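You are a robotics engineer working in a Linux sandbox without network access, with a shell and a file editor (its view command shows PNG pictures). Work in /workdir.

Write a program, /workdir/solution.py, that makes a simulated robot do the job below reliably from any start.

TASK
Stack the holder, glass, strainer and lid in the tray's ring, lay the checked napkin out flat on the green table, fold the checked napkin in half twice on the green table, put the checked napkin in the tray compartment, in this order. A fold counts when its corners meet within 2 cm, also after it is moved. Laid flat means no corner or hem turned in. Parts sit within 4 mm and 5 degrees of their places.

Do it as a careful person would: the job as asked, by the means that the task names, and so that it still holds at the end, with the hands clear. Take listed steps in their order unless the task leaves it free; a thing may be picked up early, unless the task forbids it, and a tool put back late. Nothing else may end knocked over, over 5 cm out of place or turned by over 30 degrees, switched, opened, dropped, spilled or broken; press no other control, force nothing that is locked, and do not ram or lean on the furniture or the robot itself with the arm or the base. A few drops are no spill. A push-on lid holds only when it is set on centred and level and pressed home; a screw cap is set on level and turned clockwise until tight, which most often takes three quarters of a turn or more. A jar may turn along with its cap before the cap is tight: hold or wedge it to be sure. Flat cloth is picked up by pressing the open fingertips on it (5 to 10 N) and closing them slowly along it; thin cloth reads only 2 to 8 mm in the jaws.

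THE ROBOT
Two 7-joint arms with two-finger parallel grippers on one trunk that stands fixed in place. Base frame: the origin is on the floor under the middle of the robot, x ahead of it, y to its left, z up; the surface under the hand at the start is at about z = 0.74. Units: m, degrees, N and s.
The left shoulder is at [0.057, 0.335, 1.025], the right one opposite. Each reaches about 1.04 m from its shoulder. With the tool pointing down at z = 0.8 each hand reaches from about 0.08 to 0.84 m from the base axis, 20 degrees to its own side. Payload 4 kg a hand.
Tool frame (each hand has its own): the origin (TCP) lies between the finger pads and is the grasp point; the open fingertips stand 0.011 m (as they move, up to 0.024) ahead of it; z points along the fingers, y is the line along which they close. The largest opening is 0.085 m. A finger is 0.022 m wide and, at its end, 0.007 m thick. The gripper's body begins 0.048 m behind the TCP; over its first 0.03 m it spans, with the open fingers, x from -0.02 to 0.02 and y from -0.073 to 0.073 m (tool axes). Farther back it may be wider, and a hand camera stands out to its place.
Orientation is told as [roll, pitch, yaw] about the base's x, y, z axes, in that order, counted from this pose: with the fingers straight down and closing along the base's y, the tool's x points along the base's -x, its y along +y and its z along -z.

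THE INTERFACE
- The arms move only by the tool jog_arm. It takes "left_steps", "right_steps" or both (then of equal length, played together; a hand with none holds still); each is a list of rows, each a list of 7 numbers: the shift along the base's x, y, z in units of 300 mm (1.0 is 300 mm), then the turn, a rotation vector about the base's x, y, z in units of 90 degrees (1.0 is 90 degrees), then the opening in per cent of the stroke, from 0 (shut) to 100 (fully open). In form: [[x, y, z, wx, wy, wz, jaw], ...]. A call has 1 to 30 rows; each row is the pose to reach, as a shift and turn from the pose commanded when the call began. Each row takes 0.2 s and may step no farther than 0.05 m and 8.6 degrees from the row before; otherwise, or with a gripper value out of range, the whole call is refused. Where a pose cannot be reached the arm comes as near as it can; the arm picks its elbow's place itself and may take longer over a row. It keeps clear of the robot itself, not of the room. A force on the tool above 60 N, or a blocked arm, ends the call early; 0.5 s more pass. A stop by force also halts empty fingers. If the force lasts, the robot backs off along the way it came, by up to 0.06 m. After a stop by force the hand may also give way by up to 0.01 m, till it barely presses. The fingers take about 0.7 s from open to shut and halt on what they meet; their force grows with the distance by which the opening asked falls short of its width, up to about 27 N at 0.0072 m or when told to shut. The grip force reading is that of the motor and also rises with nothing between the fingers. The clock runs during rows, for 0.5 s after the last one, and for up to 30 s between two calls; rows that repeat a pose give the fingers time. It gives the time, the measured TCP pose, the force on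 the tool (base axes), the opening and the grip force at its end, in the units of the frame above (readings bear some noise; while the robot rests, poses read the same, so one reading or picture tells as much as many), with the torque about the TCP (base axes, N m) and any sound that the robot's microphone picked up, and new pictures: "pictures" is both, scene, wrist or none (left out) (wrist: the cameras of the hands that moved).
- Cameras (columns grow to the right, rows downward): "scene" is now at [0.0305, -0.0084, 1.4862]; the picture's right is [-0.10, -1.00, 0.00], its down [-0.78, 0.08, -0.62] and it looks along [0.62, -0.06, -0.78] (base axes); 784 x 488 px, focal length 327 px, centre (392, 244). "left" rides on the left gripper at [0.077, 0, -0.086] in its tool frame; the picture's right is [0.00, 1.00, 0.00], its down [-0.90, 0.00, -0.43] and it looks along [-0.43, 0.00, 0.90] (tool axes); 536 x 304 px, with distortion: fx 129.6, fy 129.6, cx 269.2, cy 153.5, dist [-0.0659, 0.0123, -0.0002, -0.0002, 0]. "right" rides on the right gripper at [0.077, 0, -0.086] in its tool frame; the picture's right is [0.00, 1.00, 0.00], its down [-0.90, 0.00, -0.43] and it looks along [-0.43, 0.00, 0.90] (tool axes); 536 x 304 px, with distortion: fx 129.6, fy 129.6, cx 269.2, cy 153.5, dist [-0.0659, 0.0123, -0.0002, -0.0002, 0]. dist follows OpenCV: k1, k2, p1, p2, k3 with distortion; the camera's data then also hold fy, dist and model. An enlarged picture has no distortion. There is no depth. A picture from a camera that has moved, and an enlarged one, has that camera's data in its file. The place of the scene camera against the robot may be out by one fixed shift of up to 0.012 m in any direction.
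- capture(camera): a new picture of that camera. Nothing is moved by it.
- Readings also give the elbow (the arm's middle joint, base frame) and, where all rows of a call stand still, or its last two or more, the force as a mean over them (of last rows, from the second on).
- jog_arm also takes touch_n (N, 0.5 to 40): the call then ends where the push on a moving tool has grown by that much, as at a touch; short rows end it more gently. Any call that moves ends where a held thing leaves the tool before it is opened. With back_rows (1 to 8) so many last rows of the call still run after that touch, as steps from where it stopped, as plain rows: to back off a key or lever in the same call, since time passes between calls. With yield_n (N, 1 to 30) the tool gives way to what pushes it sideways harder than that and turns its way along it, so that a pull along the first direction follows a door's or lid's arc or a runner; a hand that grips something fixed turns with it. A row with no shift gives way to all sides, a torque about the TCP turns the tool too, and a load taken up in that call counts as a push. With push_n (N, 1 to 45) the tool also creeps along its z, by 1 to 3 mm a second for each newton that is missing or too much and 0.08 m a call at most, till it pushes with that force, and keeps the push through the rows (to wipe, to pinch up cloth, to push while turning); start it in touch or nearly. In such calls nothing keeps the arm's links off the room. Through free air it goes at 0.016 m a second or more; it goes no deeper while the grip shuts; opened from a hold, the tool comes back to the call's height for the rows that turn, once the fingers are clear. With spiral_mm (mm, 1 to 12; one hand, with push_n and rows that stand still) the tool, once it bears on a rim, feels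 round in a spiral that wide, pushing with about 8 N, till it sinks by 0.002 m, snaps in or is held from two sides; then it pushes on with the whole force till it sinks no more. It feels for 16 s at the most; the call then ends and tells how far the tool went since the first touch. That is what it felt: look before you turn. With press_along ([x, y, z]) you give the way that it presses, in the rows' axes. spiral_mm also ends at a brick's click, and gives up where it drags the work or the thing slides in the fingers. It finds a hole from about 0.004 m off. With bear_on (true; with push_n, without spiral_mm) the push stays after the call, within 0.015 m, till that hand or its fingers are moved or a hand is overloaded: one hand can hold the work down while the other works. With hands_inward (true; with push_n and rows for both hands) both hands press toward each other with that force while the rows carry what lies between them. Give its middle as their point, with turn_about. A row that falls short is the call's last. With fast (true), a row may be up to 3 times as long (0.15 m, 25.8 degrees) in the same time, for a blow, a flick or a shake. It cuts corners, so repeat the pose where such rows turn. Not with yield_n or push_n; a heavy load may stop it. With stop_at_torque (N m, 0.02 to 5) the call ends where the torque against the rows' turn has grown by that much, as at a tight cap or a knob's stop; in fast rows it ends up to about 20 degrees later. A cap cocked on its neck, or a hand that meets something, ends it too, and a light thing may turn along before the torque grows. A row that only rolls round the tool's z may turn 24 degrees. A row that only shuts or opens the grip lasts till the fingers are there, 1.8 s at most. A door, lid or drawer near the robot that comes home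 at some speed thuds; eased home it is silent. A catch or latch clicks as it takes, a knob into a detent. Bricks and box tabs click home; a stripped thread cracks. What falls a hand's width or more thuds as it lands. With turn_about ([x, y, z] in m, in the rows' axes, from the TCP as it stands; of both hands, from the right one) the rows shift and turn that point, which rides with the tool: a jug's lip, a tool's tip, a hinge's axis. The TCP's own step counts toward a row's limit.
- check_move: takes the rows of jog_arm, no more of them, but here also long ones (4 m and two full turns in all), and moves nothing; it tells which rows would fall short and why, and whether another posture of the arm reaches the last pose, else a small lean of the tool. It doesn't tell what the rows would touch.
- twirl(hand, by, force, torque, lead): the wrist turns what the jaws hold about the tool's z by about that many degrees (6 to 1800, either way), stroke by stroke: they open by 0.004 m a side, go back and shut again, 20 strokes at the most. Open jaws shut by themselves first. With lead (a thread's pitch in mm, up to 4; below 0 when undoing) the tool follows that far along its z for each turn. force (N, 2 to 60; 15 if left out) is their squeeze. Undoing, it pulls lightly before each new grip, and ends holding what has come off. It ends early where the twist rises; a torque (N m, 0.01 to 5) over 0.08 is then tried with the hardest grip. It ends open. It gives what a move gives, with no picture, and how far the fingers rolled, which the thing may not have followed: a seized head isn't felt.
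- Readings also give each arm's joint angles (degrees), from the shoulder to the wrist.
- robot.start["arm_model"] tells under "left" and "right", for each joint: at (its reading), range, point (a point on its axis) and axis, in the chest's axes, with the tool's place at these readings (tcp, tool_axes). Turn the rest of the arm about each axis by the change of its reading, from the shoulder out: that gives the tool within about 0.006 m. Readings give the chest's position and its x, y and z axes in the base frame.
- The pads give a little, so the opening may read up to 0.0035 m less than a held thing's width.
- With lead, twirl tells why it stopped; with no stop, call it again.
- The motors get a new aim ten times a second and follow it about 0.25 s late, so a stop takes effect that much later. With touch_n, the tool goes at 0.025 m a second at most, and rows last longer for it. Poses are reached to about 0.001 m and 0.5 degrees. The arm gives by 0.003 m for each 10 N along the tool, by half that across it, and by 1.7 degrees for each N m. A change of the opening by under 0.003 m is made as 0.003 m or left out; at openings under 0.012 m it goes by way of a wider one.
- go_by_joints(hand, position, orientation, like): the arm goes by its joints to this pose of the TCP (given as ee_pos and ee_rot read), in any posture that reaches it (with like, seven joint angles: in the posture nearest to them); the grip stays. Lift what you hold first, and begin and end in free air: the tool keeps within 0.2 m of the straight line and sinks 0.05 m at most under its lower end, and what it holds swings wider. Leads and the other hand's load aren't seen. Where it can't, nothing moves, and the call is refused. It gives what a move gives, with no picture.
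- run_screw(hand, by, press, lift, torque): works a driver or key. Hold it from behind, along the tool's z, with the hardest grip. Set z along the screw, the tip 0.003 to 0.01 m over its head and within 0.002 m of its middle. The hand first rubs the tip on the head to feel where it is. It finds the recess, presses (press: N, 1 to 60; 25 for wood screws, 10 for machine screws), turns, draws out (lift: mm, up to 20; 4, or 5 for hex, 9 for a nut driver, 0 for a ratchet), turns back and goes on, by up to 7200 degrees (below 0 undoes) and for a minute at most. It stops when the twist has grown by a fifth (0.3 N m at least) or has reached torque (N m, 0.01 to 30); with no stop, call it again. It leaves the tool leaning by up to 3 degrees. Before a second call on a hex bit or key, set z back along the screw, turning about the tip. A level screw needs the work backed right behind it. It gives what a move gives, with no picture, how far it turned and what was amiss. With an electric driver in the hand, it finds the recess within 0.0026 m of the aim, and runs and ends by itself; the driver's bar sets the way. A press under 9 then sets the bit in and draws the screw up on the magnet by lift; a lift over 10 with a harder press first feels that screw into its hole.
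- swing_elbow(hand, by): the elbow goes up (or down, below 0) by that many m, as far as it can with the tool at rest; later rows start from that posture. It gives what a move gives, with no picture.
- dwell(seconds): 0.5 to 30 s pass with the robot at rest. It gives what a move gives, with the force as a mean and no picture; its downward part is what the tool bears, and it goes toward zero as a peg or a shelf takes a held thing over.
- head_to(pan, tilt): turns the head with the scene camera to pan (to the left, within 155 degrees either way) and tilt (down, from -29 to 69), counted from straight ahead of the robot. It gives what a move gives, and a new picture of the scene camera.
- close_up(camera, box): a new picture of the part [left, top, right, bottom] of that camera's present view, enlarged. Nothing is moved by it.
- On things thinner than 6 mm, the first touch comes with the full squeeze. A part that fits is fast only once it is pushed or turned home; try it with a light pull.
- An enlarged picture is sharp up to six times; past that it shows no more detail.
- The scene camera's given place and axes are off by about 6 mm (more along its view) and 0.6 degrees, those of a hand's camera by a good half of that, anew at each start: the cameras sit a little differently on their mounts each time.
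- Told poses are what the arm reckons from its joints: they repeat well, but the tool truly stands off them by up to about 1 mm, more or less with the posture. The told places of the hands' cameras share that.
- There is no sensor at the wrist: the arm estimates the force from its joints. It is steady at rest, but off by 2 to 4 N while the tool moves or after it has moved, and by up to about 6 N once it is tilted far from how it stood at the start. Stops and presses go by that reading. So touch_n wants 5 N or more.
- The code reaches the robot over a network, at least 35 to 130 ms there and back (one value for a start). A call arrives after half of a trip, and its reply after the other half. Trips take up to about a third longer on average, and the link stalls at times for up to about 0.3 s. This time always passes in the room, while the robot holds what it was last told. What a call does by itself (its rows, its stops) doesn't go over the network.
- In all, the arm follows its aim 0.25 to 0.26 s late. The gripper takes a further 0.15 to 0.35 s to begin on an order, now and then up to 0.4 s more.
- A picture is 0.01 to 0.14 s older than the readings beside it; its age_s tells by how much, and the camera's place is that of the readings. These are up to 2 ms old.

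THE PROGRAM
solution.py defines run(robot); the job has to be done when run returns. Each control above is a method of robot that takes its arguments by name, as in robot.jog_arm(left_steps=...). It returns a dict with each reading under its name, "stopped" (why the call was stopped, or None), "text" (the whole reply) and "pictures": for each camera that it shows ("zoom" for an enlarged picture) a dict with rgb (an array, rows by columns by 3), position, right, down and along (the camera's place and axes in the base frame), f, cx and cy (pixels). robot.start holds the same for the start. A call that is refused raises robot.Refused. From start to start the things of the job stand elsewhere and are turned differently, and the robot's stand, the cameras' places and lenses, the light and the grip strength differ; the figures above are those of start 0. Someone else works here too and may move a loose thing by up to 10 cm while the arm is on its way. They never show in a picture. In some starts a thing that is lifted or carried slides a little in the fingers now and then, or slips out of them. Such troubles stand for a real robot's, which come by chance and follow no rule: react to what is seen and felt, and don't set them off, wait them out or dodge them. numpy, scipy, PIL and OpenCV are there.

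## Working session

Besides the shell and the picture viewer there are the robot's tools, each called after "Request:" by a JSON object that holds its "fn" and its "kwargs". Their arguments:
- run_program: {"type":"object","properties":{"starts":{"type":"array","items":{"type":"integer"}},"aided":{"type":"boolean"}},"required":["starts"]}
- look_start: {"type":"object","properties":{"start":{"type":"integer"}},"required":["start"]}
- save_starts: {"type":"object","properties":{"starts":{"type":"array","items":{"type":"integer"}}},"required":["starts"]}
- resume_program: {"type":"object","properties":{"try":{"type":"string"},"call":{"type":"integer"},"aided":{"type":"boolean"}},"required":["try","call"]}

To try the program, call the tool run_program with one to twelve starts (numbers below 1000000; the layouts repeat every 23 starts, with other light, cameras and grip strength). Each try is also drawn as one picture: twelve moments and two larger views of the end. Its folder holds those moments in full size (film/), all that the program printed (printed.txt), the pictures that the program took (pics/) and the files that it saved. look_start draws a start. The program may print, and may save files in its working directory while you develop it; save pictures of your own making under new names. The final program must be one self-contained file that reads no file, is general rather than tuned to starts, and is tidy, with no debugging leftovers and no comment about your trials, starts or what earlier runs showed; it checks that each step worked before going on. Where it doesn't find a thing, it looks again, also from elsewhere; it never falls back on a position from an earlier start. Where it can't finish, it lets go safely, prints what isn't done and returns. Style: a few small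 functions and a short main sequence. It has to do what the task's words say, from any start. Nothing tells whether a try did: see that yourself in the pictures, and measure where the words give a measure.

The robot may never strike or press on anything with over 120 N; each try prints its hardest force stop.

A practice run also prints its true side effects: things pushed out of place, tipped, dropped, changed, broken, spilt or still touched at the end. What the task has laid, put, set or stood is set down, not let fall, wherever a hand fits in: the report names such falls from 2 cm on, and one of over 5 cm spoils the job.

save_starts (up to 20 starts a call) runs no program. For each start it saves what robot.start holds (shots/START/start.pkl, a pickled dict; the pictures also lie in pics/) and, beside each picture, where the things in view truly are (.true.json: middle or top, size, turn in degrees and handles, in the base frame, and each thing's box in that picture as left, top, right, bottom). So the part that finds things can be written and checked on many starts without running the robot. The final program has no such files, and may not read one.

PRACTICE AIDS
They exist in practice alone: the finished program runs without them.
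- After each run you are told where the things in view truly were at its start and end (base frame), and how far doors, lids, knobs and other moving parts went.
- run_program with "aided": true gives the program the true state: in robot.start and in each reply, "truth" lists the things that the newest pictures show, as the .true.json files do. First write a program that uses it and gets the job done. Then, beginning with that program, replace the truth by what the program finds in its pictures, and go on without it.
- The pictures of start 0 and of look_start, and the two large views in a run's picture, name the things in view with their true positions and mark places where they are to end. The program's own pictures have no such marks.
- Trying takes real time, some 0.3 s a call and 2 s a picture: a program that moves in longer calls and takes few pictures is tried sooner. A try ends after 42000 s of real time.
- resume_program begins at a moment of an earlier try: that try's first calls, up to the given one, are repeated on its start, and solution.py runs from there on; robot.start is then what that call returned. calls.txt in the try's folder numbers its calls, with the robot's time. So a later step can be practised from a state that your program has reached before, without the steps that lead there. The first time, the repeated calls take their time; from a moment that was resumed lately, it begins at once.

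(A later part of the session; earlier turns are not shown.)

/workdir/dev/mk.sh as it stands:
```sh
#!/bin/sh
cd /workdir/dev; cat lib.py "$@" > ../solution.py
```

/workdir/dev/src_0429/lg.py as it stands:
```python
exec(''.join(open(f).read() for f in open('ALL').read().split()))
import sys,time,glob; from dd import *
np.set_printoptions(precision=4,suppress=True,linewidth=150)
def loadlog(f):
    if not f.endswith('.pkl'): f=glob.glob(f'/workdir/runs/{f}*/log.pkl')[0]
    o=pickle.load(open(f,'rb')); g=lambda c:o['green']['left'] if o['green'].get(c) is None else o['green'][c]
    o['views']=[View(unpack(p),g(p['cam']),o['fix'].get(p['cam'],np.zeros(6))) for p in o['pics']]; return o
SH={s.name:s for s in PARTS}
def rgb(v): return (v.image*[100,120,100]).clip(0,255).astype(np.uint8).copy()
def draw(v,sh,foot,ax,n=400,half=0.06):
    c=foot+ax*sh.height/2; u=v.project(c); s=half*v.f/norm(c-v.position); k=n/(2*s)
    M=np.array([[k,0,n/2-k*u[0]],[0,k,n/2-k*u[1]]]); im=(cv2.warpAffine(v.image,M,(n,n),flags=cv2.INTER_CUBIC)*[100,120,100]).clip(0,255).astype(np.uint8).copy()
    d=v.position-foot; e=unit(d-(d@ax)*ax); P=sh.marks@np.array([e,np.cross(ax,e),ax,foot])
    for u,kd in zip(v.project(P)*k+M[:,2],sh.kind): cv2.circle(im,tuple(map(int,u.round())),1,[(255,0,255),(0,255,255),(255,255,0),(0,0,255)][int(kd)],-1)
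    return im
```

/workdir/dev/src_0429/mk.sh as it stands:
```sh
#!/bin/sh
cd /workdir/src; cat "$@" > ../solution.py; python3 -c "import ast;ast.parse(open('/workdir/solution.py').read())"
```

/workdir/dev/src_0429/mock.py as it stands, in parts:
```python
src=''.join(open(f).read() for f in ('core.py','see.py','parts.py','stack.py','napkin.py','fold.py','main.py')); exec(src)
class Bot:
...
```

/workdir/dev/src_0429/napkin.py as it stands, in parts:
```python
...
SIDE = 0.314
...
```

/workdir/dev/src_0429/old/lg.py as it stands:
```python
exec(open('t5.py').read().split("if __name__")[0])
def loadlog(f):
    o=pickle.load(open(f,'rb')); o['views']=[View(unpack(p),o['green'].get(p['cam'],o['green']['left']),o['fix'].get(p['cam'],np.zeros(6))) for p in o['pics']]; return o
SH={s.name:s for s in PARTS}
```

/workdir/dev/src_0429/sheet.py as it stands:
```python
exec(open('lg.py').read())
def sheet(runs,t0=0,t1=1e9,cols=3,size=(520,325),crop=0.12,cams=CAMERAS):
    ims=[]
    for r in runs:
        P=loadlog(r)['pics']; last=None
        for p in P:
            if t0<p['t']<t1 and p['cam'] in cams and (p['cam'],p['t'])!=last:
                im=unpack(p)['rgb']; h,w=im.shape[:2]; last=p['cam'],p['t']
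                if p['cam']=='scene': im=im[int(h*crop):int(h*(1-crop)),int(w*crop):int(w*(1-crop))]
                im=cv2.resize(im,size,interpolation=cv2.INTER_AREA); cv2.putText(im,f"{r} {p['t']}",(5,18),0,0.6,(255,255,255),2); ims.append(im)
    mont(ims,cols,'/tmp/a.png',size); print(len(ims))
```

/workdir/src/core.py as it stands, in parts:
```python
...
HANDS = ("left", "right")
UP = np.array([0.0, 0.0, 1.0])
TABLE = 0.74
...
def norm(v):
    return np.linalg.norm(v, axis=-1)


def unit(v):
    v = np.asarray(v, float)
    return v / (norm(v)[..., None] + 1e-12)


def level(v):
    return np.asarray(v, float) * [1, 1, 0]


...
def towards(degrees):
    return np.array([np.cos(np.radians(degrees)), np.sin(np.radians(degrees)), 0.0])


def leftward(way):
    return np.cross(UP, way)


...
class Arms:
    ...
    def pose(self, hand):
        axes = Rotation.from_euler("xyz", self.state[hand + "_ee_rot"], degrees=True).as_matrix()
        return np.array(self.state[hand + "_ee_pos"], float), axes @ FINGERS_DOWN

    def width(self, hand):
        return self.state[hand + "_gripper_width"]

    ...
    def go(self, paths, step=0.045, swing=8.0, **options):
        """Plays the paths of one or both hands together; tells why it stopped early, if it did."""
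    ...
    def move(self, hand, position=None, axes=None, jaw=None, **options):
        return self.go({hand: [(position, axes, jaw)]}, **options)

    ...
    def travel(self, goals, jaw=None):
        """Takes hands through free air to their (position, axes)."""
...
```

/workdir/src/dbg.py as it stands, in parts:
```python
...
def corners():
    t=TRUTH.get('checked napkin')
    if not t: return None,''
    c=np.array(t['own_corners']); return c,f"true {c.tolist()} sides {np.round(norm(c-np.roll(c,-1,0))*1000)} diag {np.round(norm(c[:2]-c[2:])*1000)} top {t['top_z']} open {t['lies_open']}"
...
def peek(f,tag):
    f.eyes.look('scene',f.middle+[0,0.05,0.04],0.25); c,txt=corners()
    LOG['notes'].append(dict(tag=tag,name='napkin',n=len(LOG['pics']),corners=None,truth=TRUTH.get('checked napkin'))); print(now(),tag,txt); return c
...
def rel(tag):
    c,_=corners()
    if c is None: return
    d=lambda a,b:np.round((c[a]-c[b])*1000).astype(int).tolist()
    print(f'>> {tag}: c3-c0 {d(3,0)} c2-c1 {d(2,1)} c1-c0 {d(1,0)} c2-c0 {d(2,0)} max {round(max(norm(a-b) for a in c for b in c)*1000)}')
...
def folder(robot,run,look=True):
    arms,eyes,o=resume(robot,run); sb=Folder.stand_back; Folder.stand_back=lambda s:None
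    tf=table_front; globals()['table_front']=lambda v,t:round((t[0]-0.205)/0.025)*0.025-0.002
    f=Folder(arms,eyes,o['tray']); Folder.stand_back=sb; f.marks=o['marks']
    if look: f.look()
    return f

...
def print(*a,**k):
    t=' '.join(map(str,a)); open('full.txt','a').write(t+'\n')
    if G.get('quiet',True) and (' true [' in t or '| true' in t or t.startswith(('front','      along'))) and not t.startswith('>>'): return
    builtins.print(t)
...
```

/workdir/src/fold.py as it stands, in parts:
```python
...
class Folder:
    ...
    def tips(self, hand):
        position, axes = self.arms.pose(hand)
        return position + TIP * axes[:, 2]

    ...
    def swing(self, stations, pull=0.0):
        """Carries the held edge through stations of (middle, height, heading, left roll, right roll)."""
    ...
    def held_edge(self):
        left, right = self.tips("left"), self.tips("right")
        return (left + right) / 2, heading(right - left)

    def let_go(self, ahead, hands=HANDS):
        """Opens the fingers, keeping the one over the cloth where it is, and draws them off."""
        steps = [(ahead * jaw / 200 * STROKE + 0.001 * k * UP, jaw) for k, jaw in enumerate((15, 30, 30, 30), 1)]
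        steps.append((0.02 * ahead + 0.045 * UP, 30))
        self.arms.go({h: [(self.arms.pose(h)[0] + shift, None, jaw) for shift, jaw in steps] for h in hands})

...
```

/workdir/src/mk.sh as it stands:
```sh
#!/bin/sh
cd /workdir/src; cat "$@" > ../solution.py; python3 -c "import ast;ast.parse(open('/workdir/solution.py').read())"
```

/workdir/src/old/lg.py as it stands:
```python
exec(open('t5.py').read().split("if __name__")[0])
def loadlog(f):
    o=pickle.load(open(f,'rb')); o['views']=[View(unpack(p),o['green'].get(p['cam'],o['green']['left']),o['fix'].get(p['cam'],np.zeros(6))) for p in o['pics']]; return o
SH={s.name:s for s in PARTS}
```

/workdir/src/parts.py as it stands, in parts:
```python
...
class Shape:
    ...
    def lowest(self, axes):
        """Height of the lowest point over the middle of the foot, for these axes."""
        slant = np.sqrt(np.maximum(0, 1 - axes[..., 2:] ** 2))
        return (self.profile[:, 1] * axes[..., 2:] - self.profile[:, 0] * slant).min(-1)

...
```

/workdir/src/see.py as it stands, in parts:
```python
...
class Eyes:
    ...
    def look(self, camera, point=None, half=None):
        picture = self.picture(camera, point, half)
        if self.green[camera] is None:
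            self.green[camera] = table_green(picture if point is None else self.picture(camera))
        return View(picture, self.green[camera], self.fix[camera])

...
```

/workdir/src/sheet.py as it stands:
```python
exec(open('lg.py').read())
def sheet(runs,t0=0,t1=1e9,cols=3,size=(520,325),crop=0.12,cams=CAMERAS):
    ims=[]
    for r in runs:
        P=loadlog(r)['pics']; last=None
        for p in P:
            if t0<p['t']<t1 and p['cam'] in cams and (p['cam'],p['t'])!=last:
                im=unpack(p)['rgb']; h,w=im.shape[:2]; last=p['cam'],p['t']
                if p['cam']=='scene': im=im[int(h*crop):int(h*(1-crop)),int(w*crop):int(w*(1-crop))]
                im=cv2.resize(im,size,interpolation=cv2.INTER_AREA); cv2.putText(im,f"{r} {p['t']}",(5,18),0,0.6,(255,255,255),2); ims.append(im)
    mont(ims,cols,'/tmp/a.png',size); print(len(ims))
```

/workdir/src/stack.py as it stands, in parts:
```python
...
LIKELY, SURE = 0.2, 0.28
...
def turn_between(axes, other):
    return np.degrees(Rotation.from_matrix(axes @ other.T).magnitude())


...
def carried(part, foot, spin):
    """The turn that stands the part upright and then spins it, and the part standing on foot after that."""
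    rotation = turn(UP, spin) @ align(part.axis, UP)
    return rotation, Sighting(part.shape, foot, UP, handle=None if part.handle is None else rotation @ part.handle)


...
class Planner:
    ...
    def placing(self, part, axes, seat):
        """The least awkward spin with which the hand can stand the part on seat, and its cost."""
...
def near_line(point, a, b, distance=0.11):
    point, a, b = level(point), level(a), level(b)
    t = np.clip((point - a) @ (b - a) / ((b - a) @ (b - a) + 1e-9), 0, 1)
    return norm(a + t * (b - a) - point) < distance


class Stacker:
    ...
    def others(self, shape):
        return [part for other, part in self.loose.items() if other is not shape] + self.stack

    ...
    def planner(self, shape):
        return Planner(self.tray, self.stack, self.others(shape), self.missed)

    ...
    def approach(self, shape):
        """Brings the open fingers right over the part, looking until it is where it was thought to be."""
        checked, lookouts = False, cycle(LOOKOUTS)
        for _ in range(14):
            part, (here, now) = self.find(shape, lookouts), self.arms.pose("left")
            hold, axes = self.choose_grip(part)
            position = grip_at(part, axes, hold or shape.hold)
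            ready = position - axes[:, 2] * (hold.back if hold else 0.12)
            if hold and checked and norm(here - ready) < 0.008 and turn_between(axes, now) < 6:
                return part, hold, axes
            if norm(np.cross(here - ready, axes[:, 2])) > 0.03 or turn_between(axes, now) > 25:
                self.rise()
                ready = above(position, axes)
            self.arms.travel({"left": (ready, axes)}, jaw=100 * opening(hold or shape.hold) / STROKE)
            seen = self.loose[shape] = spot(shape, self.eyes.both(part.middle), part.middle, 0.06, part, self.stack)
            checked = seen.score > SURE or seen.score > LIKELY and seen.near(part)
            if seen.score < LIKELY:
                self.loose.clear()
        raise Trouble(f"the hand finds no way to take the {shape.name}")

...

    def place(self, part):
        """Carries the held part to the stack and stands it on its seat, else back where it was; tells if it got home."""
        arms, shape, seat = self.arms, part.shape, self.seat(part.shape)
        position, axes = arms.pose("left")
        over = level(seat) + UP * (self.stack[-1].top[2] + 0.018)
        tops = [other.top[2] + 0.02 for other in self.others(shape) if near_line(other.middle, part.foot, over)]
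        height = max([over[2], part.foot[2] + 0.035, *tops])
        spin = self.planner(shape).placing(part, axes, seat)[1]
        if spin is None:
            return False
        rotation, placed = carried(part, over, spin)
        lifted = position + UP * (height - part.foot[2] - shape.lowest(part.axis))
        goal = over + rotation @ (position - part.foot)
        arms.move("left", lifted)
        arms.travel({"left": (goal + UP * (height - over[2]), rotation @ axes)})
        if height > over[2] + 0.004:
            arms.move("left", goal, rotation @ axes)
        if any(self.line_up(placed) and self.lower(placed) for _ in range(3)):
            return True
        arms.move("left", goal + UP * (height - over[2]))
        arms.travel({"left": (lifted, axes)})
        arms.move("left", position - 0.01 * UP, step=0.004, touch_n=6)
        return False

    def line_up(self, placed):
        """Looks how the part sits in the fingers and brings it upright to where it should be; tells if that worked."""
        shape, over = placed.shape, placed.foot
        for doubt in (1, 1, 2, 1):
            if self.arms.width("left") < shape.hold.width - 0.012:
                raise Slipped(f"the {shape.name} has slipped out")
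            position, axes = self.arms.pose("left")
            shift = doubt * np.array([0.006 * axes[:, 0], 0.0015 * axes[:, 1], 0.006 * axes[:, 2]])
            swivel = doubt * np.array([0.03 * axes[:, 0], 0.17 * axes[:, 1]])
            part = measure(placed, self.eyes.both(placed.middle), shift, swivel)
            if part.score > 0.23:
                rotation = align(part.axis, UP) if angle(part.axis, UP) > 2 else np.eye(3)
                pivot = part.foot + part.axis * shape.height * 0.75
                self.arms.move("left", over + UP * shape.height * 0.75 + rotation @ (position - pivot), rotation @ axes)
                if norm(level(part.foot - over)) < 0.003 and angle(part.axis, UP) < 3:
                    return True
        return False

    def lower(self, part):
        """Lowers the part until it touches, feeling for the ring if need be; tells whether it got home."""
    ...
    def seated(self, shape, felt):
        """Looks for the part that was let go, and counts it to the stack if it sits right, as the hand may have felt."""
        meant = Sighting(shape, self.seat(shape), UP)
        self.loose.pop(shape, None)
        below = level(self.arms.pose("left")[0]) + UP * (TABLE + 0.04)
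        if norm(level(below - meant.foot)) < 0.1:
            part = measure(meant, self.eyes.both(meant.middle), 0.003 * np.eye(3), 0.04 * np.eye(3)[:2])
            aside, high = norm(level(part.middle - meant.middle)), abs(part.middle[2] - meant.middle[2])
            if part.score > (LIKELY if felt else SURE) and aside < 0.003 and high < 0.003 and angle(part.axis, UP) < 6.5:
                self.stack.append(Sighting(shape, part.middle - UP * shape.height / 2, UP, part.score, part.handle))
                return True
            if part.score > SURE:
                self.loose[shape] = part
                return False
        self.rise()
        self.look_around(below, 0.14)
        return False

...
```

```bash
cd /workdir/src && python3 - <<'EOF'
s=open('stack.py').read()
a=s.index('    def place(self, part):'); b=s.index('    def line_up')
s=s[:a]+'''    def place(self, part):
        """Carries the held part to the stack and stands it on its seat, else back where it was; tells if it got home."""
        arms, shape, seat = self.arms, part.shape, self.seat(part.shape)
        position, axes = arms.pose("left")
        spin = self.planner(shape).placing(part, axes, seat)[1]
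        if spin is None:
            return False
        over = level(seat) + UP * (self.stack[-1].top[2] + 0.018)
        rotation, placed = carried(part, over, spin)
        bottom, away = part.foot[2] + shape.lowest(part.axis), level(part.foot - over)
        low = max([bottom + 0.03, over[2] * (norm(away) < 0.18)] +
                  [other.top[2] + 0.02 for other in self.others(shape)[:-len(self.stack)] if near_line(other.middle, part.foot, over)])
        goal = over + rotation @ (position - part.foot)
        high = goal + UP * max(0, low - over[2])
        way = [(position + UP * (low - bottom), axes), (high + unit(away) * min(0.1, norm(away)), rotation @ axes),
               (high, rotation @ axes), (goal, rotation @ axes)]
        arms.move("left", *way[0], step=0.015)
        arms.travel({"left": way[1]})
        arms.go({"left": way[2:]})
        if any(self.line_up(placed) and self.lower(placed) for _ in range(3)):
            return True
        arms.go({"left": way[:0:-1]})
        arms.travel({"left": way[0]})
        arms.move("left", position - 0.01 * UP, step=0.004, touch_n=6)
        return False

'''+s[b:]
s=s.replace("(LIKELY if felt else SURE)","(0.23 if felt else 0.32)").replace('''            if part.score > SURE:
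                self.loose[shape] = part
                return False''','''            if part.score > 0.32:
                self.loose[shape] = part
                return False''')
s=s.replace('''        for _ in range(14):
            part, (here''','''        for tries in range(14):
            part, (here''')
s=s.replace("norm(here - ready) < 0.008 and turn_between(axes, now) < 6:","norm(here - ready) < 0.006 + 0.001 * tries and turn_between(axes, now) < 4 + tries:")
open('stack.py','w').write(s)
EOF
cat mock.py | head -50; cp -r /workdir/src /workdir/dev/src_0630; ./mk.sh $(cat ALL) dbg.py
```

```text
src=''.join(open(f).read() for f in ('core.py','see.py','parts.py','stack.py','napkin.py','fold.py','main.py')); exec(src)
class Bot:
    Refused=ValueError
    def __init__(s,tray):
        s.P={h:list(parked(tray)[h]) for h in HANDS}; s.jaw=dict.fromkeys(HANDS,100); s.t=0; s.tray=tray; s.log=[]; s.j7={h:twist(h,*s.P[h]) for h in HANDS}; s.start=s.state()
        s.st=Sighting(Shape('s',[(34,0),(34,132)],[(1,1)],(1,1),[(0,1)]*3),on_tray(tray,RING_PLACE),UP)
    def state(s):
        d={'stopped':None,'text':'','time_s':s.t}
        for h in HANDS:
            d.update({h+'_ee_pos':s.P[h][0],h+'_ee_rot':Rotation.from_matrix(s.P[h][1]@FINGERS_DOWN).as_euler('xyz',degrees=True),h+'_force':[0,0,0],h+'_gripper_width':max(0.003,s.jaw[h]*STROKE/100),h+'_joint angles':[0]*6+[s.j7[h]*(1 if h=='left' else -1)]})
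        return d
    def jog_arm(s,**k):
        P0={h:tuple(s.P[h]) for h in HANDS}; n=len(k.get('left_steps') or k.get('right_steps')); m=dict(stack=1,lo=1,hi=0,tw=0,hands=1,tray=1)
        for i in range(n):
            pts={}
            for h in HANDS:
                if h+'_steps' in k:
                    r=np.array(k[h+'_steps'][i]); new=[P0[h][0]+0.3*r[:3],Rotation.from_rotvec(r[3:6]*np.pi/2).as_matrix()@P0[h][1]]
                    assert norm(new[0]-s.P[h][0])<0.05 and np.degrees(Rotation.from_matrix(new[1]@s.P[h][1].T).magnitude())<8.6
                    s.P[h]=new; s.jaw[h]=r[6]; s.j7[h]+=wrap(twist(h,*new)-s.j7[h])
                pts[h]=hand_points(*s.P[h],s.jaw[h]*STROKE/100); e=stretch(h,*s.P[h])
                q=pts[h]-[*s.tray[:2],TABLE]; out=(np.abs(q)-TRAY_SIZE/2)[:,:2].max(1); wall=np.hypot(np.maximum(0,np.abs(out+0.003)-0.003),np.maximum(0,q[:,2]-0.02)).min()
                m.update(stack=min(m['stack'],s.st.gap(pts[h])),lo=min(m['lo'],e),hi=max(m['hi'],e),tw=max(m['tw'],abs(s.j7[h])),tray=min(m['tray'],wall))
            m['hands']=min(m['hands'],norm(pts['left'][:,None]-pts['right']).min())
        s.t+=0.2*n+0.5; s.log.append(m); return s.state()
class N:
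    def __init__(s,c): s.corners=np.array([[*p,CLOTH] for p in c]); s.centre=s.corners.mean(0); s.outline=np.vstack([np.linspace(a,b,300) for a,b in zip(s.corners,np.roll(s.corners,-1,0))]); s.share=cv2.contourArea(np.float32(s.corners[:,:2]))/SIDE**2
    span=Napkin.span; flat=lambda s:True; still_in=lambda s,v:True; middle_mark=lambda s,k:0
    def halfway(s,k,m): return (s.corners[k]+s.corners[(k+1)%4])/2
class E:
    def look(s,*a): return None
def rect(x0,x1,y0,y1): return N([(x0,y0),(x0,y1),(x1,y1),(x1,y0)])
way_to_mark=lambda *a:0; cloth_edge=lambda v,p,i:p
for xe in (0.325,0.375,0.425):
  for ty in (-0.005,0.045,0.095,0.195):
    if xe==0.425 and ty<0: continue
    tray=np.array([xe+0.205,ty,0]); b=Bot(tray); a=Arms(b); table_front=lambda *a:xe; f=Folder(a,E(),tray); L=f.left; yc=min(L-0.09,-0.13); x2=xe+0.153
    o=np.array([xe-0.375,ty+0.005]); q=[N(np.array([[0.587,-0.175],[0.435,-0.311],[0.70,-0.465],[0.83,-0.337]])+o),N(np.array([[0.403,-0.16],[0.394,-0.478],[0.71,-0.45],[0.716,-0.167]])+o),N(np.array([[0.403,-0.16],[0.394,-0.478],[0.70,-0.45],[0.708,-0.175]])+o),
       rect(xe+0.035,xe+0.35,L-0.04,L-0.355),rect(xe+0.02,xe+0.337,yc+0.01,yc-0.148),rect(x2-0.015,x2+0.14,yc+0.008,yc-0.148),rect(xe+0.08,xe+0.235,ty+0.078,ty-0.078)]
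    spot_napkin=lambda *a:q.pop(0); out=[]
    for st in (f.lay_flat,f.fold_once,f.fold_again,f.put_away):
        b.log=[]; st(); out.append(' '.join(f"{k} {(max if k in('hi','tw') else min)(m[k] for m in b.log)*(1 if k=='tw' else 1000):.0f}" for k in b.log[0]))
    print(xe,ty,round(b.t)); [print('    ',x) for x in out]
```

Request:
{"fn": "run_program", "kwargs": {"starts": [48,108], "aided": true}}

```text
start 48: the program ran to its end; ended at 283 s after 198 calls; force stops 0; side effects: none; picture: runs/067_start48/film.png
truly, at the start (base frame, m): glass holder middle [0.749, 0.306, 0.781], turned 66.0 degrees; tea glass middle [0.658, 0.25, 0.795], turned -90.0 degrees; tea strainer middle [0.575, 0.25, 0.783], turned -90.0 degrees; strainer lid middle [0.496, 0.31, 0.763], turned -103.0 degrees; checked napkin middle [0.634, -0.294, 0.752], its own corners [[0.567, -0.177, 0.741], [0.437, -0.3, 0.741], [0.71, -0.409, 0.741], [0.832, -0.28, 0.741]], 56% lying open; green table top [0.765, -0.04, 0.74], turned -90.0 degrees; tray compartment top [0.578, 0.045, 0.746], turned -90.0 degrees; narrow board middle [0.63, 0.25, 0.746], turned -90.0 degrees; tea tray middle [0.63, 0.045, 0.75], turned -90.0 degrees
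truly, at the end (base frame, m): glass holder middle [0.736, 0.058, 0.775], turned 109.0 degrees; tea glass middle [0.739, 0.045, 0.801], turned -71.0 degrees; tea strainer middle [0.74, 0.045, 0.824], turned -98.0 degrees; strainer lid middle [0.739, 0.044, 0.863], turned -120.0 degrees; checked napkin middle [0.584, 0.048, 0.749], its own corners [[0.506, -0.027, 0.747], [0.515, -0.033, 0.75], [0.525, -0.031, 0.75], [0.512, -0.034, 0.747]], 27% lying open; green table top [0.765, -0.04, 0.74], turned -90.0 degrees; tray compartment top [0.578, 0.045, 0.746], turned -90.0 degrees; narrow board middle [0.63, 0.25, 0.746], turned -90.0 degrees; tea tray middle [0.63, 0.045, 0.75], turned -90.0 degrees
truly, parts that move: shoe brush drawer slides from 0 (shut) to 192 (open) mm: 0 at the start, 0 to 0 on the way, 0 at the end
3.7, -0.2, 0.5], 'right': [3.6, -3.7, -1.8, 1.8, 2.5, -1.0]} [0.63, 0.045, 0.75]
53.1 picked top left p=[0.7441, 0.2958, 0.7912] r=[-0.4, 14.7, 90.2] F=[0.8, 0.8, 1.2] w=0.0649 g=38.2
64.2 lowered left p=[0.7403, 0.0454, 0.7855] r=[0.2, 14.5, 137.1] F=[1.2, 2.2, 0.3] w=0.0644 g=37.0
66.5 seated holder True real 264
78.9 picked top left p=[0.6572, 0.2519, 0.8346] r=[0.1, 15.3, 137.3] F=[2.2, 1.1, 0.3] w=0.0607 g=38.3
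90.8 lowered left p=[0.7383, 0.0454, 0.8407] r=[-0.2, 15.1, 157.0] F=[2.2, 1.7, 1.4] w=0.0607 g=38.3
93.3 seated glass True real 348
110.8 picked top left p=[0.5728, 0.2519, 0.8087] r=[-0.1, 14.9, 157.0] F=[1.9, 0.9, 0.3] w=0.0644 g=38.5
123.6 lowered left p=[0.7389, 0.0454, 0.8501] r=[0.1, 15.0, 157.1] F=[1.7, 0.6, 0.5] w=0.0628 g=33.6
125.7 seated strainer True real 469
138.5 picked top left p=[0.4914, 0.3234, 0.7856] r=[29.6, 14.7, -177.7] F=[1.2, 1.0, -1.1] w=0.0156 g=38.6
148.0 lowered left p=[0.7358, 0.0466, 0.8883] r=[0.1, 15.1, 156.8] F=[2.7, 1.0, 1.7] w=0.0156 g=38.5
150.4 seated lid True real 551
trays [[630.8, 45.5, 0.0], [630.8, 45.5, 0.0], [629.9, 45.5, 0.0], [629.9, 45.6, 0.0], [629.9, 45.5, 0.0], [630.0, 45.4, 0.0], [629.9, 45.5, 0.0], [629.9, 45.5, 0.0], [629.9, 45.5, 0.0], [629.9, 45.4, 0.0]]
195.7 == lay_flat done; real 765
199.4 sight -0.27106169378413253 shift [[1.4, 0.3], [0.3, -1.2]] ends [[0.6162, -0.1177], [0.6119, -0.4287]]
211.5 pinch True [(0.0021, 8.2, 4.1), (0.0023, 6.2, 2.5)] drift [1.6, 1.4]
>> hang: c3-c0 [1, 2, -2] c2-c1 [2, 1, 0] c1-c0 [-20, -310, -1] c2-c0 [-18, -309, -1] max 313
      grips [(0.0021, 8.7), (0.0023, 6.6)]
227.0 == fold_once done; real 982
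>> fold_once: c3-c0 [0, -6, 0] c2-c1 [3, 8, 1] c1-c0 [316, -11, 0] c2-c0 [319, -3, 1] max 319
231.6 sight -0.21533686347268544 shift [[1.8, 0.7], [0.3, -1.2]] ends [[0.6054, -0.1464], [0.6014, -0.3076]]
      stagger [11.6 11.6]
244.4 pinch True [(0.0037, 5.1, 6.5), (0.0039, 10.5, 5.3)] drift [0.2, 1.6]
>> hang: c3-c0 [1, -1, -10] c2-c1 [0, 12, -4] c1-c0 [15, -1, -4] c2-c0 [15, 11, -8] max 20
      grips [(0.0037, 3.8), (0.0039, 10.2)]
256.6 == fold_again done; real 1215
>> fold_again: c3-c0 [15, 7, 0] c2-c1 [2, 13, 1] c1-c0 [14, 5, 2] c2-c0 [16, 18, 3] max 24
271.1 pinch True [(0.0028, 38.5, 3.3)] drift [14.3]
>> scooped: c3-c0 [15, 7, 0] c2-c1 [1, 13, 1] c1-c0 [12, 5, 2] c2-c0 [13, 18, 3] max 22
283.2 == put_away done; real 1431
>> put_away: c3-c0 [6, -7, 0] c2-c1 [10, 2, 0] c1-c0 [9, -6, 3] c2-c0 [19, -4, 3] max 20
The job is done.
real 1432.1656744480133

start 108: the program ran to its end; ended at 326 s after 220 calls; force stops 0; side effects: none; picture: runs/067_start108/film.png
truly, at the start (base frame, m): glass holder middle [0.771, 0.412, 0.78], turned 177.0 degrees; tea glass middle [0.633, 0.53, 0.769], turned -175.0 degrees; tea strainer middle [0.545, 0.398, 0.783], turned -89.0 degrees; strainer lid middle [0.461, 0.374, 0.766], turned 121.0 degrees; checked napkin middle [0.626, -0.146, 0.752], its own corners [[0.54, -0.042, 0.741], [0.433, -0.187, 0.741], [0.721, -0.245, 0.741], [0.818, -0.098, 0.741]], 56% lying open; green table top [0.715, 0.11, 0.74], turned -90.0 degrees; tray compartment top [0.528, 0.195, 0.746], turned -90.0 degrees; narrow board middle [0.6, 0.399, 0.746], turned -89.0 degrees; tea tray middle [0.58, 0.195, 0.75], turned -90.0 degrees
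truly, at the end (base frame, m): glass holder middle [0.684, 0.208, 0.775], turned 115.0 degrees; tea glass middle [0.689, 0.195, 0.801], turned 93.0 degrees; tea strainer middle [0.689, 0.194, 0.824], turned -98.0 degrees; strainer lid middle [0.691, 0.194, 0.863], turned 121.0 degrees; checked napkin middle [0.58, -0.171, 0.746], its own corners [[0.637, -0.276, 0.746], [0.646, -0.26, 0.744], [0.684, -0.179, 0.748], [0.641, -0.148, 0.742]], 30% lying open; green table top [0.715, 0.11, 0.74], turned -90.0 degrees; tray compartment top [0.528, 0.195, 0.746], turned -90.0 degrees; tea tray middle [0.58, 0.195, 0.75], turned -90.0 degrees; narrow board middle [0.6, 0.399, 0.746], turned -89.0 degrees
truly, parts that move: work kitchen light switch turns from 0 (shut) to 14 (open) degrees: 14 at the start, 14 to 14 on the way, 14 at the end; hall light switch turns from 0 (shut) to 14 (open) degrees: 14 at the start, 14 to 14 on the way, 14 at the end; shoe brush drawer slides from 0 (shut) to 192 (open) mm: 0 at the start, 0 to 0 on the way, 0 at the end
, 147.3] F=[-1.1, 0.4, 2.0] w=0.0636 g=28.4
62.0 seated holder True real 256
79.6 picked top left p=[0.6266, 0.5713, 0.773] r=[21.1, -37.8, -98.6] F=[-1.0, 2.2, 3.3] w=0.0616 g=28.8
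93.5 NOT HOME left p=[0.6857, 0.1967, 0.8943] r=[0.1, 50.1, 167.6] F=[-2.3, -0.1, -0.9] w=0.0616 g=28.8
98.5 NOT HOME left p=[0.687, 0.1968, 0.8949] r=[2.4, 47.8, 169.3] F=[-0.3, -1.4, -1.3] w=0.0616 g=28.4
103.6 NOT HOME left p=[0.6872, 0.1973, 0.8951] r=[2.1, 47.6, 169.1] F=[-2.5, 0.1, 0.5] w=0.0616 g=28.6
119.5 seated glass False real 450
134.5 picked top left p=[0.6238, 0.5724, 0.7726] r=[20.7, -36.1, -99.9] F=[-2.3, -0.2, 2.0] w=0.0608 g=28.6
149.9 lowered left p=[0.6872, 0.1972, 0.8424] r=[-0.4, 49.9, 167.3] F=[-2.0, -0.7, 0.0] w=0.0608 g=28.0
152.1 seated glass True real 568
174.2 picked top left p=[0.5424, 0.399, 0.8109] r=[0.3, 15.8, 177.2] F=[-1.8, -0.2, -0.1] w=0.0648 g=28.7
189.0 lowered left p=[0.6862, 0.1948, 0.8521] r=[0.0, 15.6, 167.6] F=[-0.5, 0.9, 0.5] w=0.0644 g=28.8
191.3 seated strainer True real 697
204.6 picked top left p=[0.4565, 0.3747, 0.7917] r=[-1.4, 13.4, 167.4] F=[0.1, 2.4, 0.9] w=0.0152 g=29.0
215.7 lowered left p=[0.6861, 0.1952, 0.8871] r=[-0.3, 15.4, 167.4] F=[-0.9, 3.0, 1.1] w=0.0152 g=29.0
217.9 seated lid True real 783
trays [[579.5, 194.8, 0.0], [579.5, 194.8, 0.0], [579.6, 195.5, 0.0], [579.6, 195.5, 0.0], [579.7, 195.5, 0.0], [579.7, 195.5, 0.0], [579.7, 195.5, 0.0], [579.6, 195.5, 0.0], [579.6, 195.5, 0.0], [579.6, 195.5, 0.0], [579.5, 195.5, 0.0], [579.7, 195.5, 0.0]]
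261.7 == lay_flat done; real 979
266.2 sight -0.26506284292913157 shift [[1.5, 0.8], [0.5, -0.7]] ends [[0.5671, 0.0309], [0.56, -0.2813]]
277.6 pinch True [(0.0024, 8.6, 4.9), (0.002, 28.9, 5.9)] drift [-0.0, 0.5]
>> hang: c3-c0 [13, -4, -2] c2-c1 [0, -4, 2] c1-c0 [-20, -311, -12] c2-c0 [-20, -315, -10] max 316
      grips [(0.002, 8.0), (0.002, 28.9)]
292.8 == fold_once done; real 1224
>> fold_once: c3-c0 [6, -3, 1] c2-c1 [13, 23, 1] c1-c0 [313, -10, 0] c2-c0 [326, 13, 1] max 326
297.7 sight -0.28220302681910026 shift [[1.0, 1.5], [-0.5, -0.8]] ends [[0.5532, -0.109], [0.5469, -0.2692]]
      stagger [8.6 8.8]
311.1 pinch True [(0.0056, 4.6, 5.9), (0.002, 28.4, 5.8)] drift [0.7, 0.6]
>> hang: c3-c0 [-31, 87, -31] c2-c1 [-3, 70, -38] c1-c0 [19, 4, 7] c2-c0 [16, 74, -31] max 104
      grips [(0.0024, 28.7), (0.002, 28.7)]
Stopped: the second fold has not come out even. Not done: the second fold, putting the napkin away, the last check of the stack.
real 1512.8890137672424
```

```bash
cd /workdir/runs; awk '$1>78 && $1<152' 067_start108/full.txt | cut -c1-175; grep -n "" 067_start108/calls.txt | sed -n 50,66p | cut -c1-220; grep -A1 " look " 067_start108/full.txt 067_start48/full.txt -h | grep -v "^--" | cut -c1-230
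```

```text
79.6 picked top left p=[0.6266, 0.5713, 0.773] r=[21.1, -37.8, -98.6] F=[-1.0, 2.2, 3.3] w=0.0616 g=28.8
88.3 measure glass mid [0.6885 0.1962 0.8558] tilt 2.0 sc 0.28  off [0.4 1.5 0.5] | true ([0.69, 0.195, 0.854], 3, 99.0)
93.5 NOT HOME left p=[0.6857, 0.1967, 0.8943] r=[0.1, 50.1, 167.6] F=[-2.3, -0.1, -0.9] w=0.0616 g=28.8
93.5 measure glass mid [0.6888 0.1965 0.8552] tilt 2.6 sc 0.28  off [ 1.4  1.5 -0.1] | true ([0.691, 0.195, 0.853], 4, 99.0)
98.5 NOT HOME left p=[0.687, 0.1968, 0.8949] r=[2.4, 47.8, 169.3] F=[-0.3, -1.4, -1.3] w=0.0616 g=28.4
98.5 measure glass mid [0.6887 0.1963 0.8551] tilt 1.1 sc 0.28  off [ 0.   1.3 -0.2] | true ([0.69, 0.194, 0.853], 2, 99.0)
103.6 NOT HOME left p=[0.6872, 0.1973, 0.8951] r=[2.1, 47.6, 169.1] F=[-2.5, 0.1, 0.5] w=0.0616 g=28.6
119.5 spot glass mid [0.6274 0.5326 0.7694] tilt 87.7 sc 0.34   | true ([0.629, 0.531, 0.769], 87, -175.0)
119.5 seated glass False real 450
123.2 spot glass mid [0.6279 0.5326 0.7697] tilt 88.7 sc 0.41   | true ([0.629, 0.531, 0.769], 87, -175.0)
126.9 spot glass mid [0.6274 0.5327 0.7689] tilt 88.1 sc 0.40   | true ([0.629, 0.531, 0.769], 87, -175.0)
134.5 picked top left p=[0.6238, 0.5724, 0.7726] r=[20.7, -36.1, -99.9] F=[-2.3, -0.2, 2.0] w=0.0608 g=28.6
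142.8 measure glass mid [0.6887 0.1943 0.8556] tilt 1.3 sc 0.28  off [-1.4 -1.6  0.2] | true ([0.69, 0.193, 0.855], 2, 94.0)
149.9 lowered left p=[0.6872, 0.1972, 0.8424] r=[-0.4, 49.9, 167.3] F=[-2.0, -0.7, 0.0] w=0.0608 g=28.0
50:50 79.6 s jog_arm
51:51 79.7 s close_up
52:52 82.2 s jog_arm
53:53 86.8 s jog_arm
54:54 88.3 s jog_arm
55:55 88.4 s close_up
56:56 88.6 s close_up
57:57 90.0 s jog_arm
58:58 90.8 s jog_arm
59:59 92.7 s jog_arm
60:60 93.5 s jog_arm
61:61 93.6 s close_up
62:62 93.7 s close_up
63:63 95.1 s jog_arm
64:64 95.9 s jog_arm
65:65 97.7 s jog_arm
66:66 98.5 s jog_arm
222.8 look true [[0.54, -0.042, 0.741], [0.433, -0.187, 0.741], [0.721, -0.245, 0.741], [0.818, -0.098, 0.741]] sides [180. 294. 176. 284.] diag [272. 395.] top 0.779 open 0.56
      seen  share 0.557 err [[1, 11], [0, -1], [9, -17], [-1, 0]] checks [6.36, 10.61, 6.0, 10.26] sharp [7.2, 10.4, 4.4, 9.4]
235.7 look true [[0.4, 0.045, 0.741], [0.391, -0.269, 0.75], [0.708, -0.265, 0.741], [0.706, 0.044, 0.741]] sides [314. 317. 309. 306.] diag [437. 444.] top 0.75 open 0.96
      seen  share 0.962 err [[-2, -2], [4, -5], [1, -1], [-1, 0]] checks [10.72, 10.66, 10.7, 10.48] sharp [8.9, 9.5, 9.5, 10.6]
247.9 look true [[0.4, 0.045, 0.741], [0.389, -0.267, 0.747], [0.701, -0.248, 0.741], [0.694, 0.035, 0.741]] sides [312. 313. 283. 294.] diag [420. 429.] top 0.765 open 0.9
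      seen  share 0.907 err [[-2, -2], [2, -2], [0, 0], [-2, 0]] checks [10.67, 10.8, 9.73, 10.46] sharp [8.8, 9.6, 9.5, 9.9]
261.7 look true [[0.414, 0.039, 0.741], [0.403, -0.27, 0.747], [0.723, -0.277, 0.741], [0.726, 0.038, 0.741]] sides [309. 320. 315. 312.] diag [442. 446.] top 0.747 open 0.98
      seen  share 0.976 err [[-2, -1], [3, -2], [1, 0], [0, -1]] checks [10.61, 10.75, 10.69, 10.59] sharp [9.2, 9.3, 9.3, 9.3]
292.8 look true [[0.391, -0.26, 0.741], [0.704, -0.27, 0.741], [0.717, -0.247, 0.742], [0.397, -0.263, 0.742]] sides [313.  26. 320.   7.] diag [326. 307.] top 0.766 open 0.5
      seen [[0.404, -0.113], [0.396, -0.264], [0.704, -0.271], [0.73, -0.123]] share 0.496 err  checks [5.31, 10.38, 5.21, 11.0] sharp [8.7, 6.6, 9.6, 10.8]
325.5 look true [[0.637, -0.276, 0.746], [0.646, -0.26, 0.744], [0.684, -0.179, 0.748], [0.641, -0.148, 0.742]] sides [ 18.  90.  53. 128.] diag [108. 112.] top 0.772 open 0.3
      seen [[0.501, -0.111], [0.503, -0.267], [0.64, -0.278], [0.646, -0.08]] share 0.295 err  checks [5.37, 4.82, 7.26, 4.83] sharp [8.1, 8.5, 9.7, 5.8]
154.9 look true [[0.567, -0.177, 0.741], [0.437, -0.3, 0.741], [0.71, -0.409, 0.741], [0.832, -0.28, 0.741]] sides [179. 294. 178. 284.] diag [273. 396.] top 0.779 open 0.56
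      seen  share 0.558 err [[4, 12], [0, 0], [3, -18], [-1, 1]] checks [6.37, 10.52, 6.11, 10.3] sharp [7.0, 10.1, 3.9, 9.2]
169.4 look true [[0.446, -0.103, 0.741], [0.432, -0.418, 0.743], [0.721, -0.406, 0.741], [0.758, -0.12, 0.741]] sides [315. 289. 288. 312.] diag [409. 442.] top 0.76 open 0.92
      seen  share 0.930 err [[-1, -1], [-1, 2], [16, -12], [0, -1]] checks [10.58, 10.75, 10.28, 10.63] sharp [8.4, 9.3, 9.0, 9.8]
183.0 look true [[0.446, -0.103, 0.741], [0.433, -0.418, 0.745], [0.711, -0.413, 0.741], [0.746, -0.129, 0.741]] sides [315. 278. 286. 301.] diag [408. 426.] top 0.769 open 0.87
      seen  share 0.870 err [[0, -1], [1, 0], [1, 1], [-1, 0]] checks [10.68, 9.55, 9.76, 10.58] sharp [8.7, 9.2, 9.8, 10.3]
195.7 look true [[0.463, -0.118, 0.741], [0.458, -0.429, 0.743], [0.775, -0.426, 0.741], [0.774, -0.112, 0.741]] sides [311. 317. 314. 311.] diag [438. 448.] top 0.749 open 0.98
      seen  share 0.975 err [[-1, 0], [0, 1], [0, 1], [1, -1]] checks [10.56, 10.72, 10.71, 10.62] sharp [8.9, 9.5, 9.7, 9.7]
227.0 look true [[0.446, -0.294, 0.741], [0.762, -0.305, 0.741], [0.765, -0.297, 0.742], [0.446, -0.3, 0.741]] sides [316.   9. 319.   6.] diag [319. 316.] top 0.754 open 0.51
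      seen [[0.452, -0.143], [0.445, -0.298], [0.761, -0.305], [0.777, -0.148]] share 0.506 err  checks [5.39, 10.6, 5.28, 10.93] sharp [8.5, 8.9, 7.6, 11.6]
256.6 look true [[0.685, -0.308, 0.741], [0.699, -0.303, 0.743], [0.701, -0.29, 0.744], [0.7, -0.301, 0.741]] sides [15. 13. 11. 17.] diag [24.  3.] top 0.772 open 0.27
      seen [[0.548, -0.149], [0.551, -0.308], [0.701, -0.303], [0.724, -0.155]] share 0.255 err  checks [5.47, 5.14, 5.09, 5.95] sharp [8.5, 8.9, 8.3, 11.1]
283.2 look true [[0.506, -0.027, 0.747], [0.515, -0.033, 0.75], [0.525, -0.031, 0.75], [0.512, -0.034, 0.747]] sides [11. 10. 14.  9.] diag [20.  4.] top 0.763 open 0.27
      seen [[0.502, 0.122], [0.508, -0.033], [0.683, -0.023], [0.655, 0.132]] share 0.269 err  checks [5.25, 5.71, 5.22, 5.27] sharp [7.0, 7.6, 10.1, 7.4]
```

```bash
cd /workdir/src; python3 - <<'EOF'
exec(open('sheet.py').read()); sheet(['067_start108'],255,330,cols=4,size=(440,300),crop=0.05)
EOF
```

```text
13
```

View /tmp/a.png

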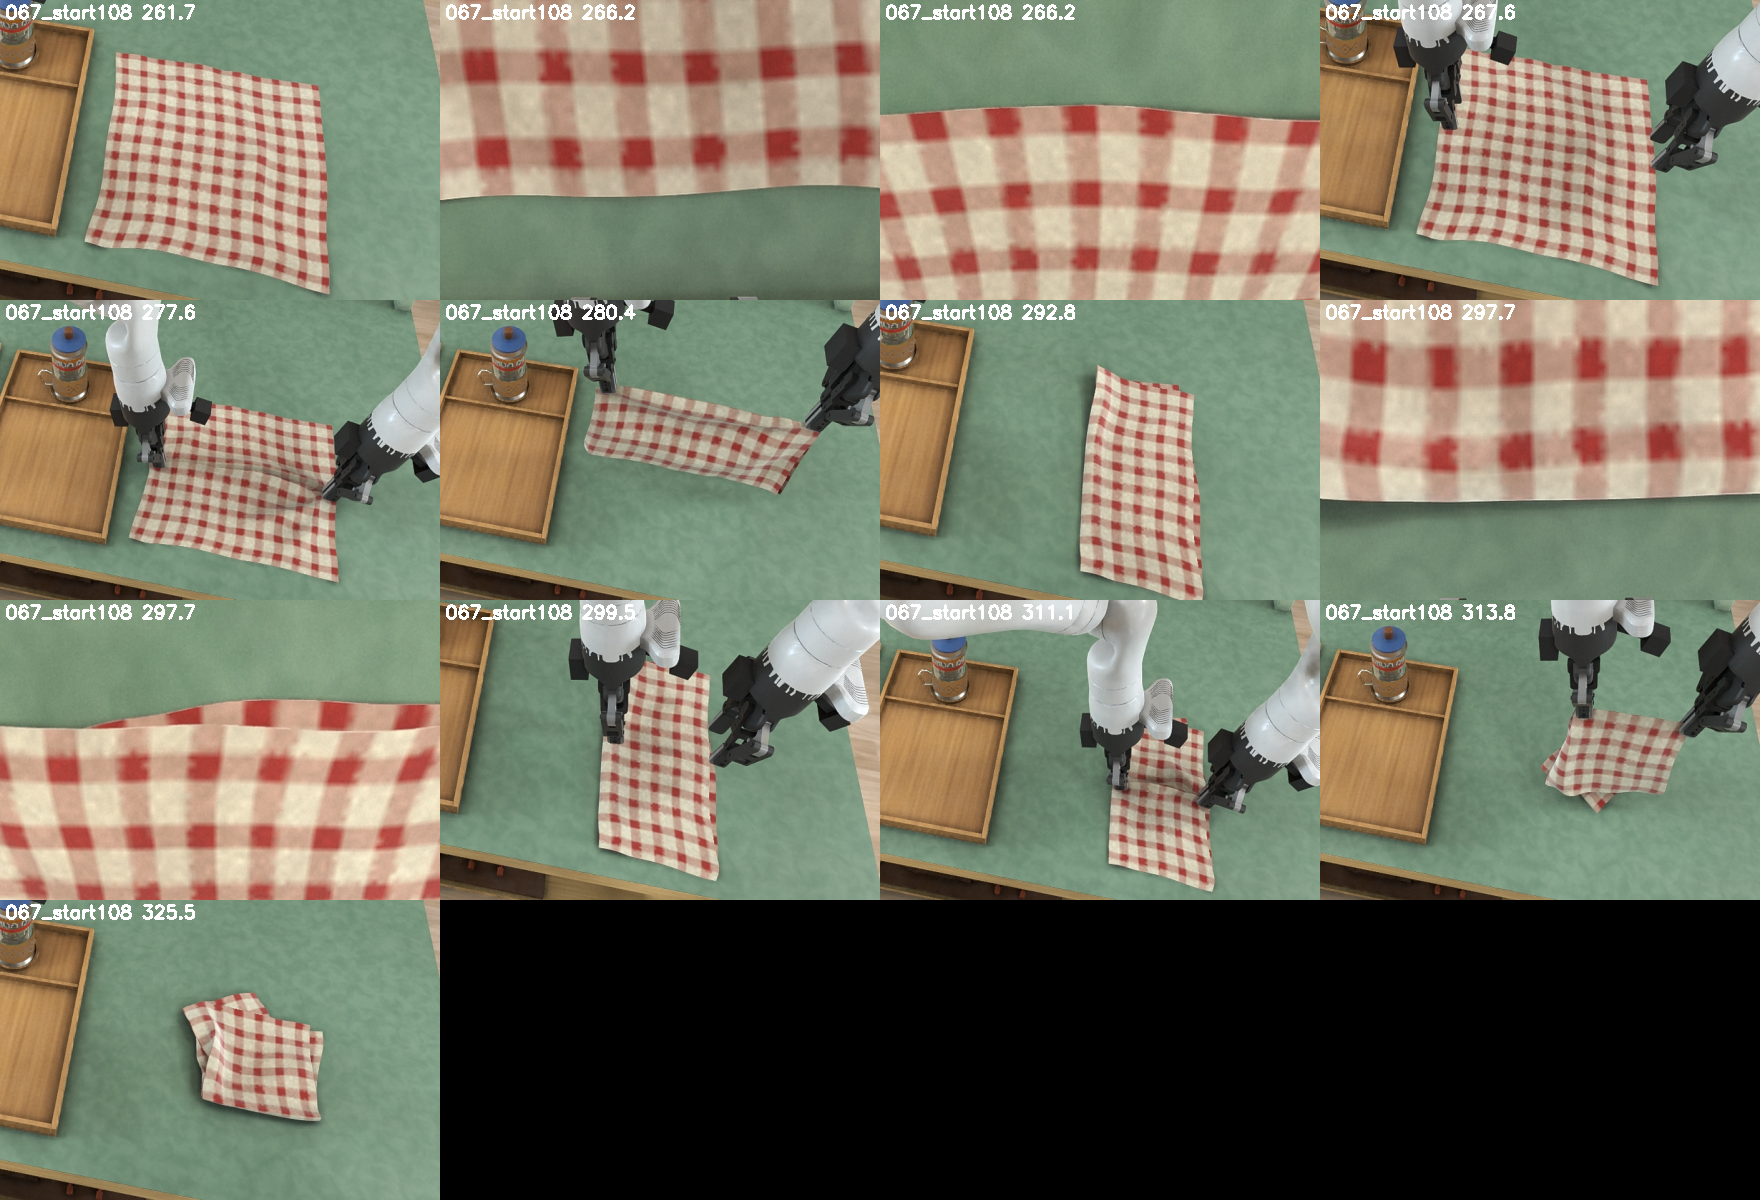

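```bash
cd /workdir/src; grep -h ">> " ../runs/06[01]*/full.txt ../runs/059*/full.txt | cut -c1-110; grep -E " (26[0-4]|277|280|292)\.[0-9] s" ../runs/067_start108/calls.txt | tr '\n' ';'; grep -E " (19[5-6]|211|214|227)\.[0-9] s" ../runs/067_start48/calls.txt | tr '\n' ';'; cat > xe.py <<'EOF'
def stage(f,tag,wrist=False):
    peek(f,tag); c,_=corners(); L,R=f.tips('left'),f.tips('right'); w=unit(level(R-L)); n=leftward(w)
    d=lambda a,b:np.round(np.array([(c[a]-c[b])@w,(c[a]-c[b])@n,c[a][2]-c[b][2]])*1000).astype(int).tolist()
    print(f">> {tag}: c3-c0 {d(3,0)} c2-c1 {d(2,1)} back {np.round((L-c)@n*1000).astype(int).tolist()} z {np.round((c[:,2]-TABLE)*1000).astype(int).tolist()} w {f.arms.width('left')} {f.arms.width('right')}")
    if wrist:
        for h in HANDS: f.eyes.look(h)
def dev(robot):
    f=folder(robot,'067_start108',look=False); stage(f,'hang')
    middle, way = f.held_edge()
    end, ahead = np.array([f.front + 0.03 + SIDE / 2, min(f.left - 0.09, -0.13), TABLE]), towards(90)
    S=[((middle + end - 0.19 * ahead) / 2, 0.175, way / 2, -20, -5),(end - 0.19 * ahead, 0.175, 0, -35, -10), (end - 0.155 * ahead, 0.14, 0, -35, -12),
       (end - 0.12 * ahead, 0.112, 0, -33, -16),(end - 0.08 * ahead, 0.08, 0, -30, -20), (end-0.04*ahead, 0.046, 0, -27, -22),(end, 0.012, 0, -25, -25),(end+0.04*ahead, 0.012, 0, -25, -25),(end+0.08*ahead, 0.012, 0, -25, -25)]
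    for k,s in enumerate(S): f.swing([s]); stage(f,f's{k}',k in (1,4,6))
    f.let_go(ahead); f.look(); rel('end')
EOF
./mk.sh $(cat ALL) dbg.py xe.py
```

```text
>> hang: c3-c0 [11, -2, -7] c2-c1 [1, -1, 2] c1-c0 [-32, -313, -10] c2-c0 [-31, -314, -8] max 316
>> fold_once: c3-c0 [0, -6, 0] c2-c1 [1, 6, 0] c1-c0 [318, -12, 1] c2-c0 [319, -6, 1] max 319
>> hang: c3-c0 [0, 1, -3] c2-c1 [-8, 13, -7] c1-c0 [34, -2, 5] c2-c0 [26, 11, -2] max 35
>> fold_again: c3-c0 [4, -2, 1] c2-c1 [1, 11, 0] c1-c0 [11, -1, 3] c2-c0 [12, 10, 3] max 16
>> scooped: c3-c0 [3, -1, 1] c2-c1 [1, 11, 0] c1-c0 [7, 3, 3] c2-c0 [8, 14, 3] max 16
>> hang: c3-c0 [19, 0, 3] c2-c1 [0, -1, 0] c1-c0 [-26, -310, -9] c2-c0 [-26, -311, -9] max 314
>> fold_once: c3-c0 [-2, -3, -1] c2-c1 [1, 2, -1] c1-c0 [315, -12, 0] c2-c0 [316, -10, -1] max 318
>> hang: c3-c0 [0, -4, -6] c2-c1 [-1, 9, -4] c1-c0 [31, -5, -1] c2-c0 [30, 4, -5] max 31
>> fold_again: c3-c0 [15, 1, 0] c2-c1 [1, 7, -1] c1-c0 [19, 3, 3] c2-c0 [20, 10, 2] max 22
>> scooped: c3-c0 [14, 2, 0] c2-c1 [0, 7, -2] c1-c0 [15, 4, 4] c2-c0 [15, 11, 2] max 19
>> hang: c3-c0 [2, 3, -4] c2-c1 [3, 11, -5] c1-c0 [10, 2, 2] c2-c0 [13, 13, -3] max 19
>> fold_again: c3-c0 [10, 4, 0] c2-c1 [0, 7, 0] c1-c0 [10, 0, 3] c2-c0 [10, 7, 3] max 13
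>> scooped: c3-c0 [9, 5, 0] c2-c1 [0, 7, -1] c1-c0 [5, 2, 4] c2-c0 [5, 9, 3] max 11
>> put_away: c3-c0 [3, -3, 0] c2-c1 [4, 3, -2] c1-c0 [6, -1, 4] c2-c0 [10, 2, 2] max 10
181 261.7 s jog_arm;182 261.8 s close_up;183 264.2 s jog_arm;193 277.6 s jog_arm;194 277.8 s close_up;195 280.4 s jog_arm;196 280.5 s close_up;200 292.8 s jog_arm;201 292.9 s close_up;143 195.7 s jog_arm;144 195.7 s close_up;155 211.5 s jog_arm;156 211.6 s close_up;157 214.1 s jog_arm;158 214.2 s close_up;162 227.0 s jog_arm;163 227.0 s close_up;
```

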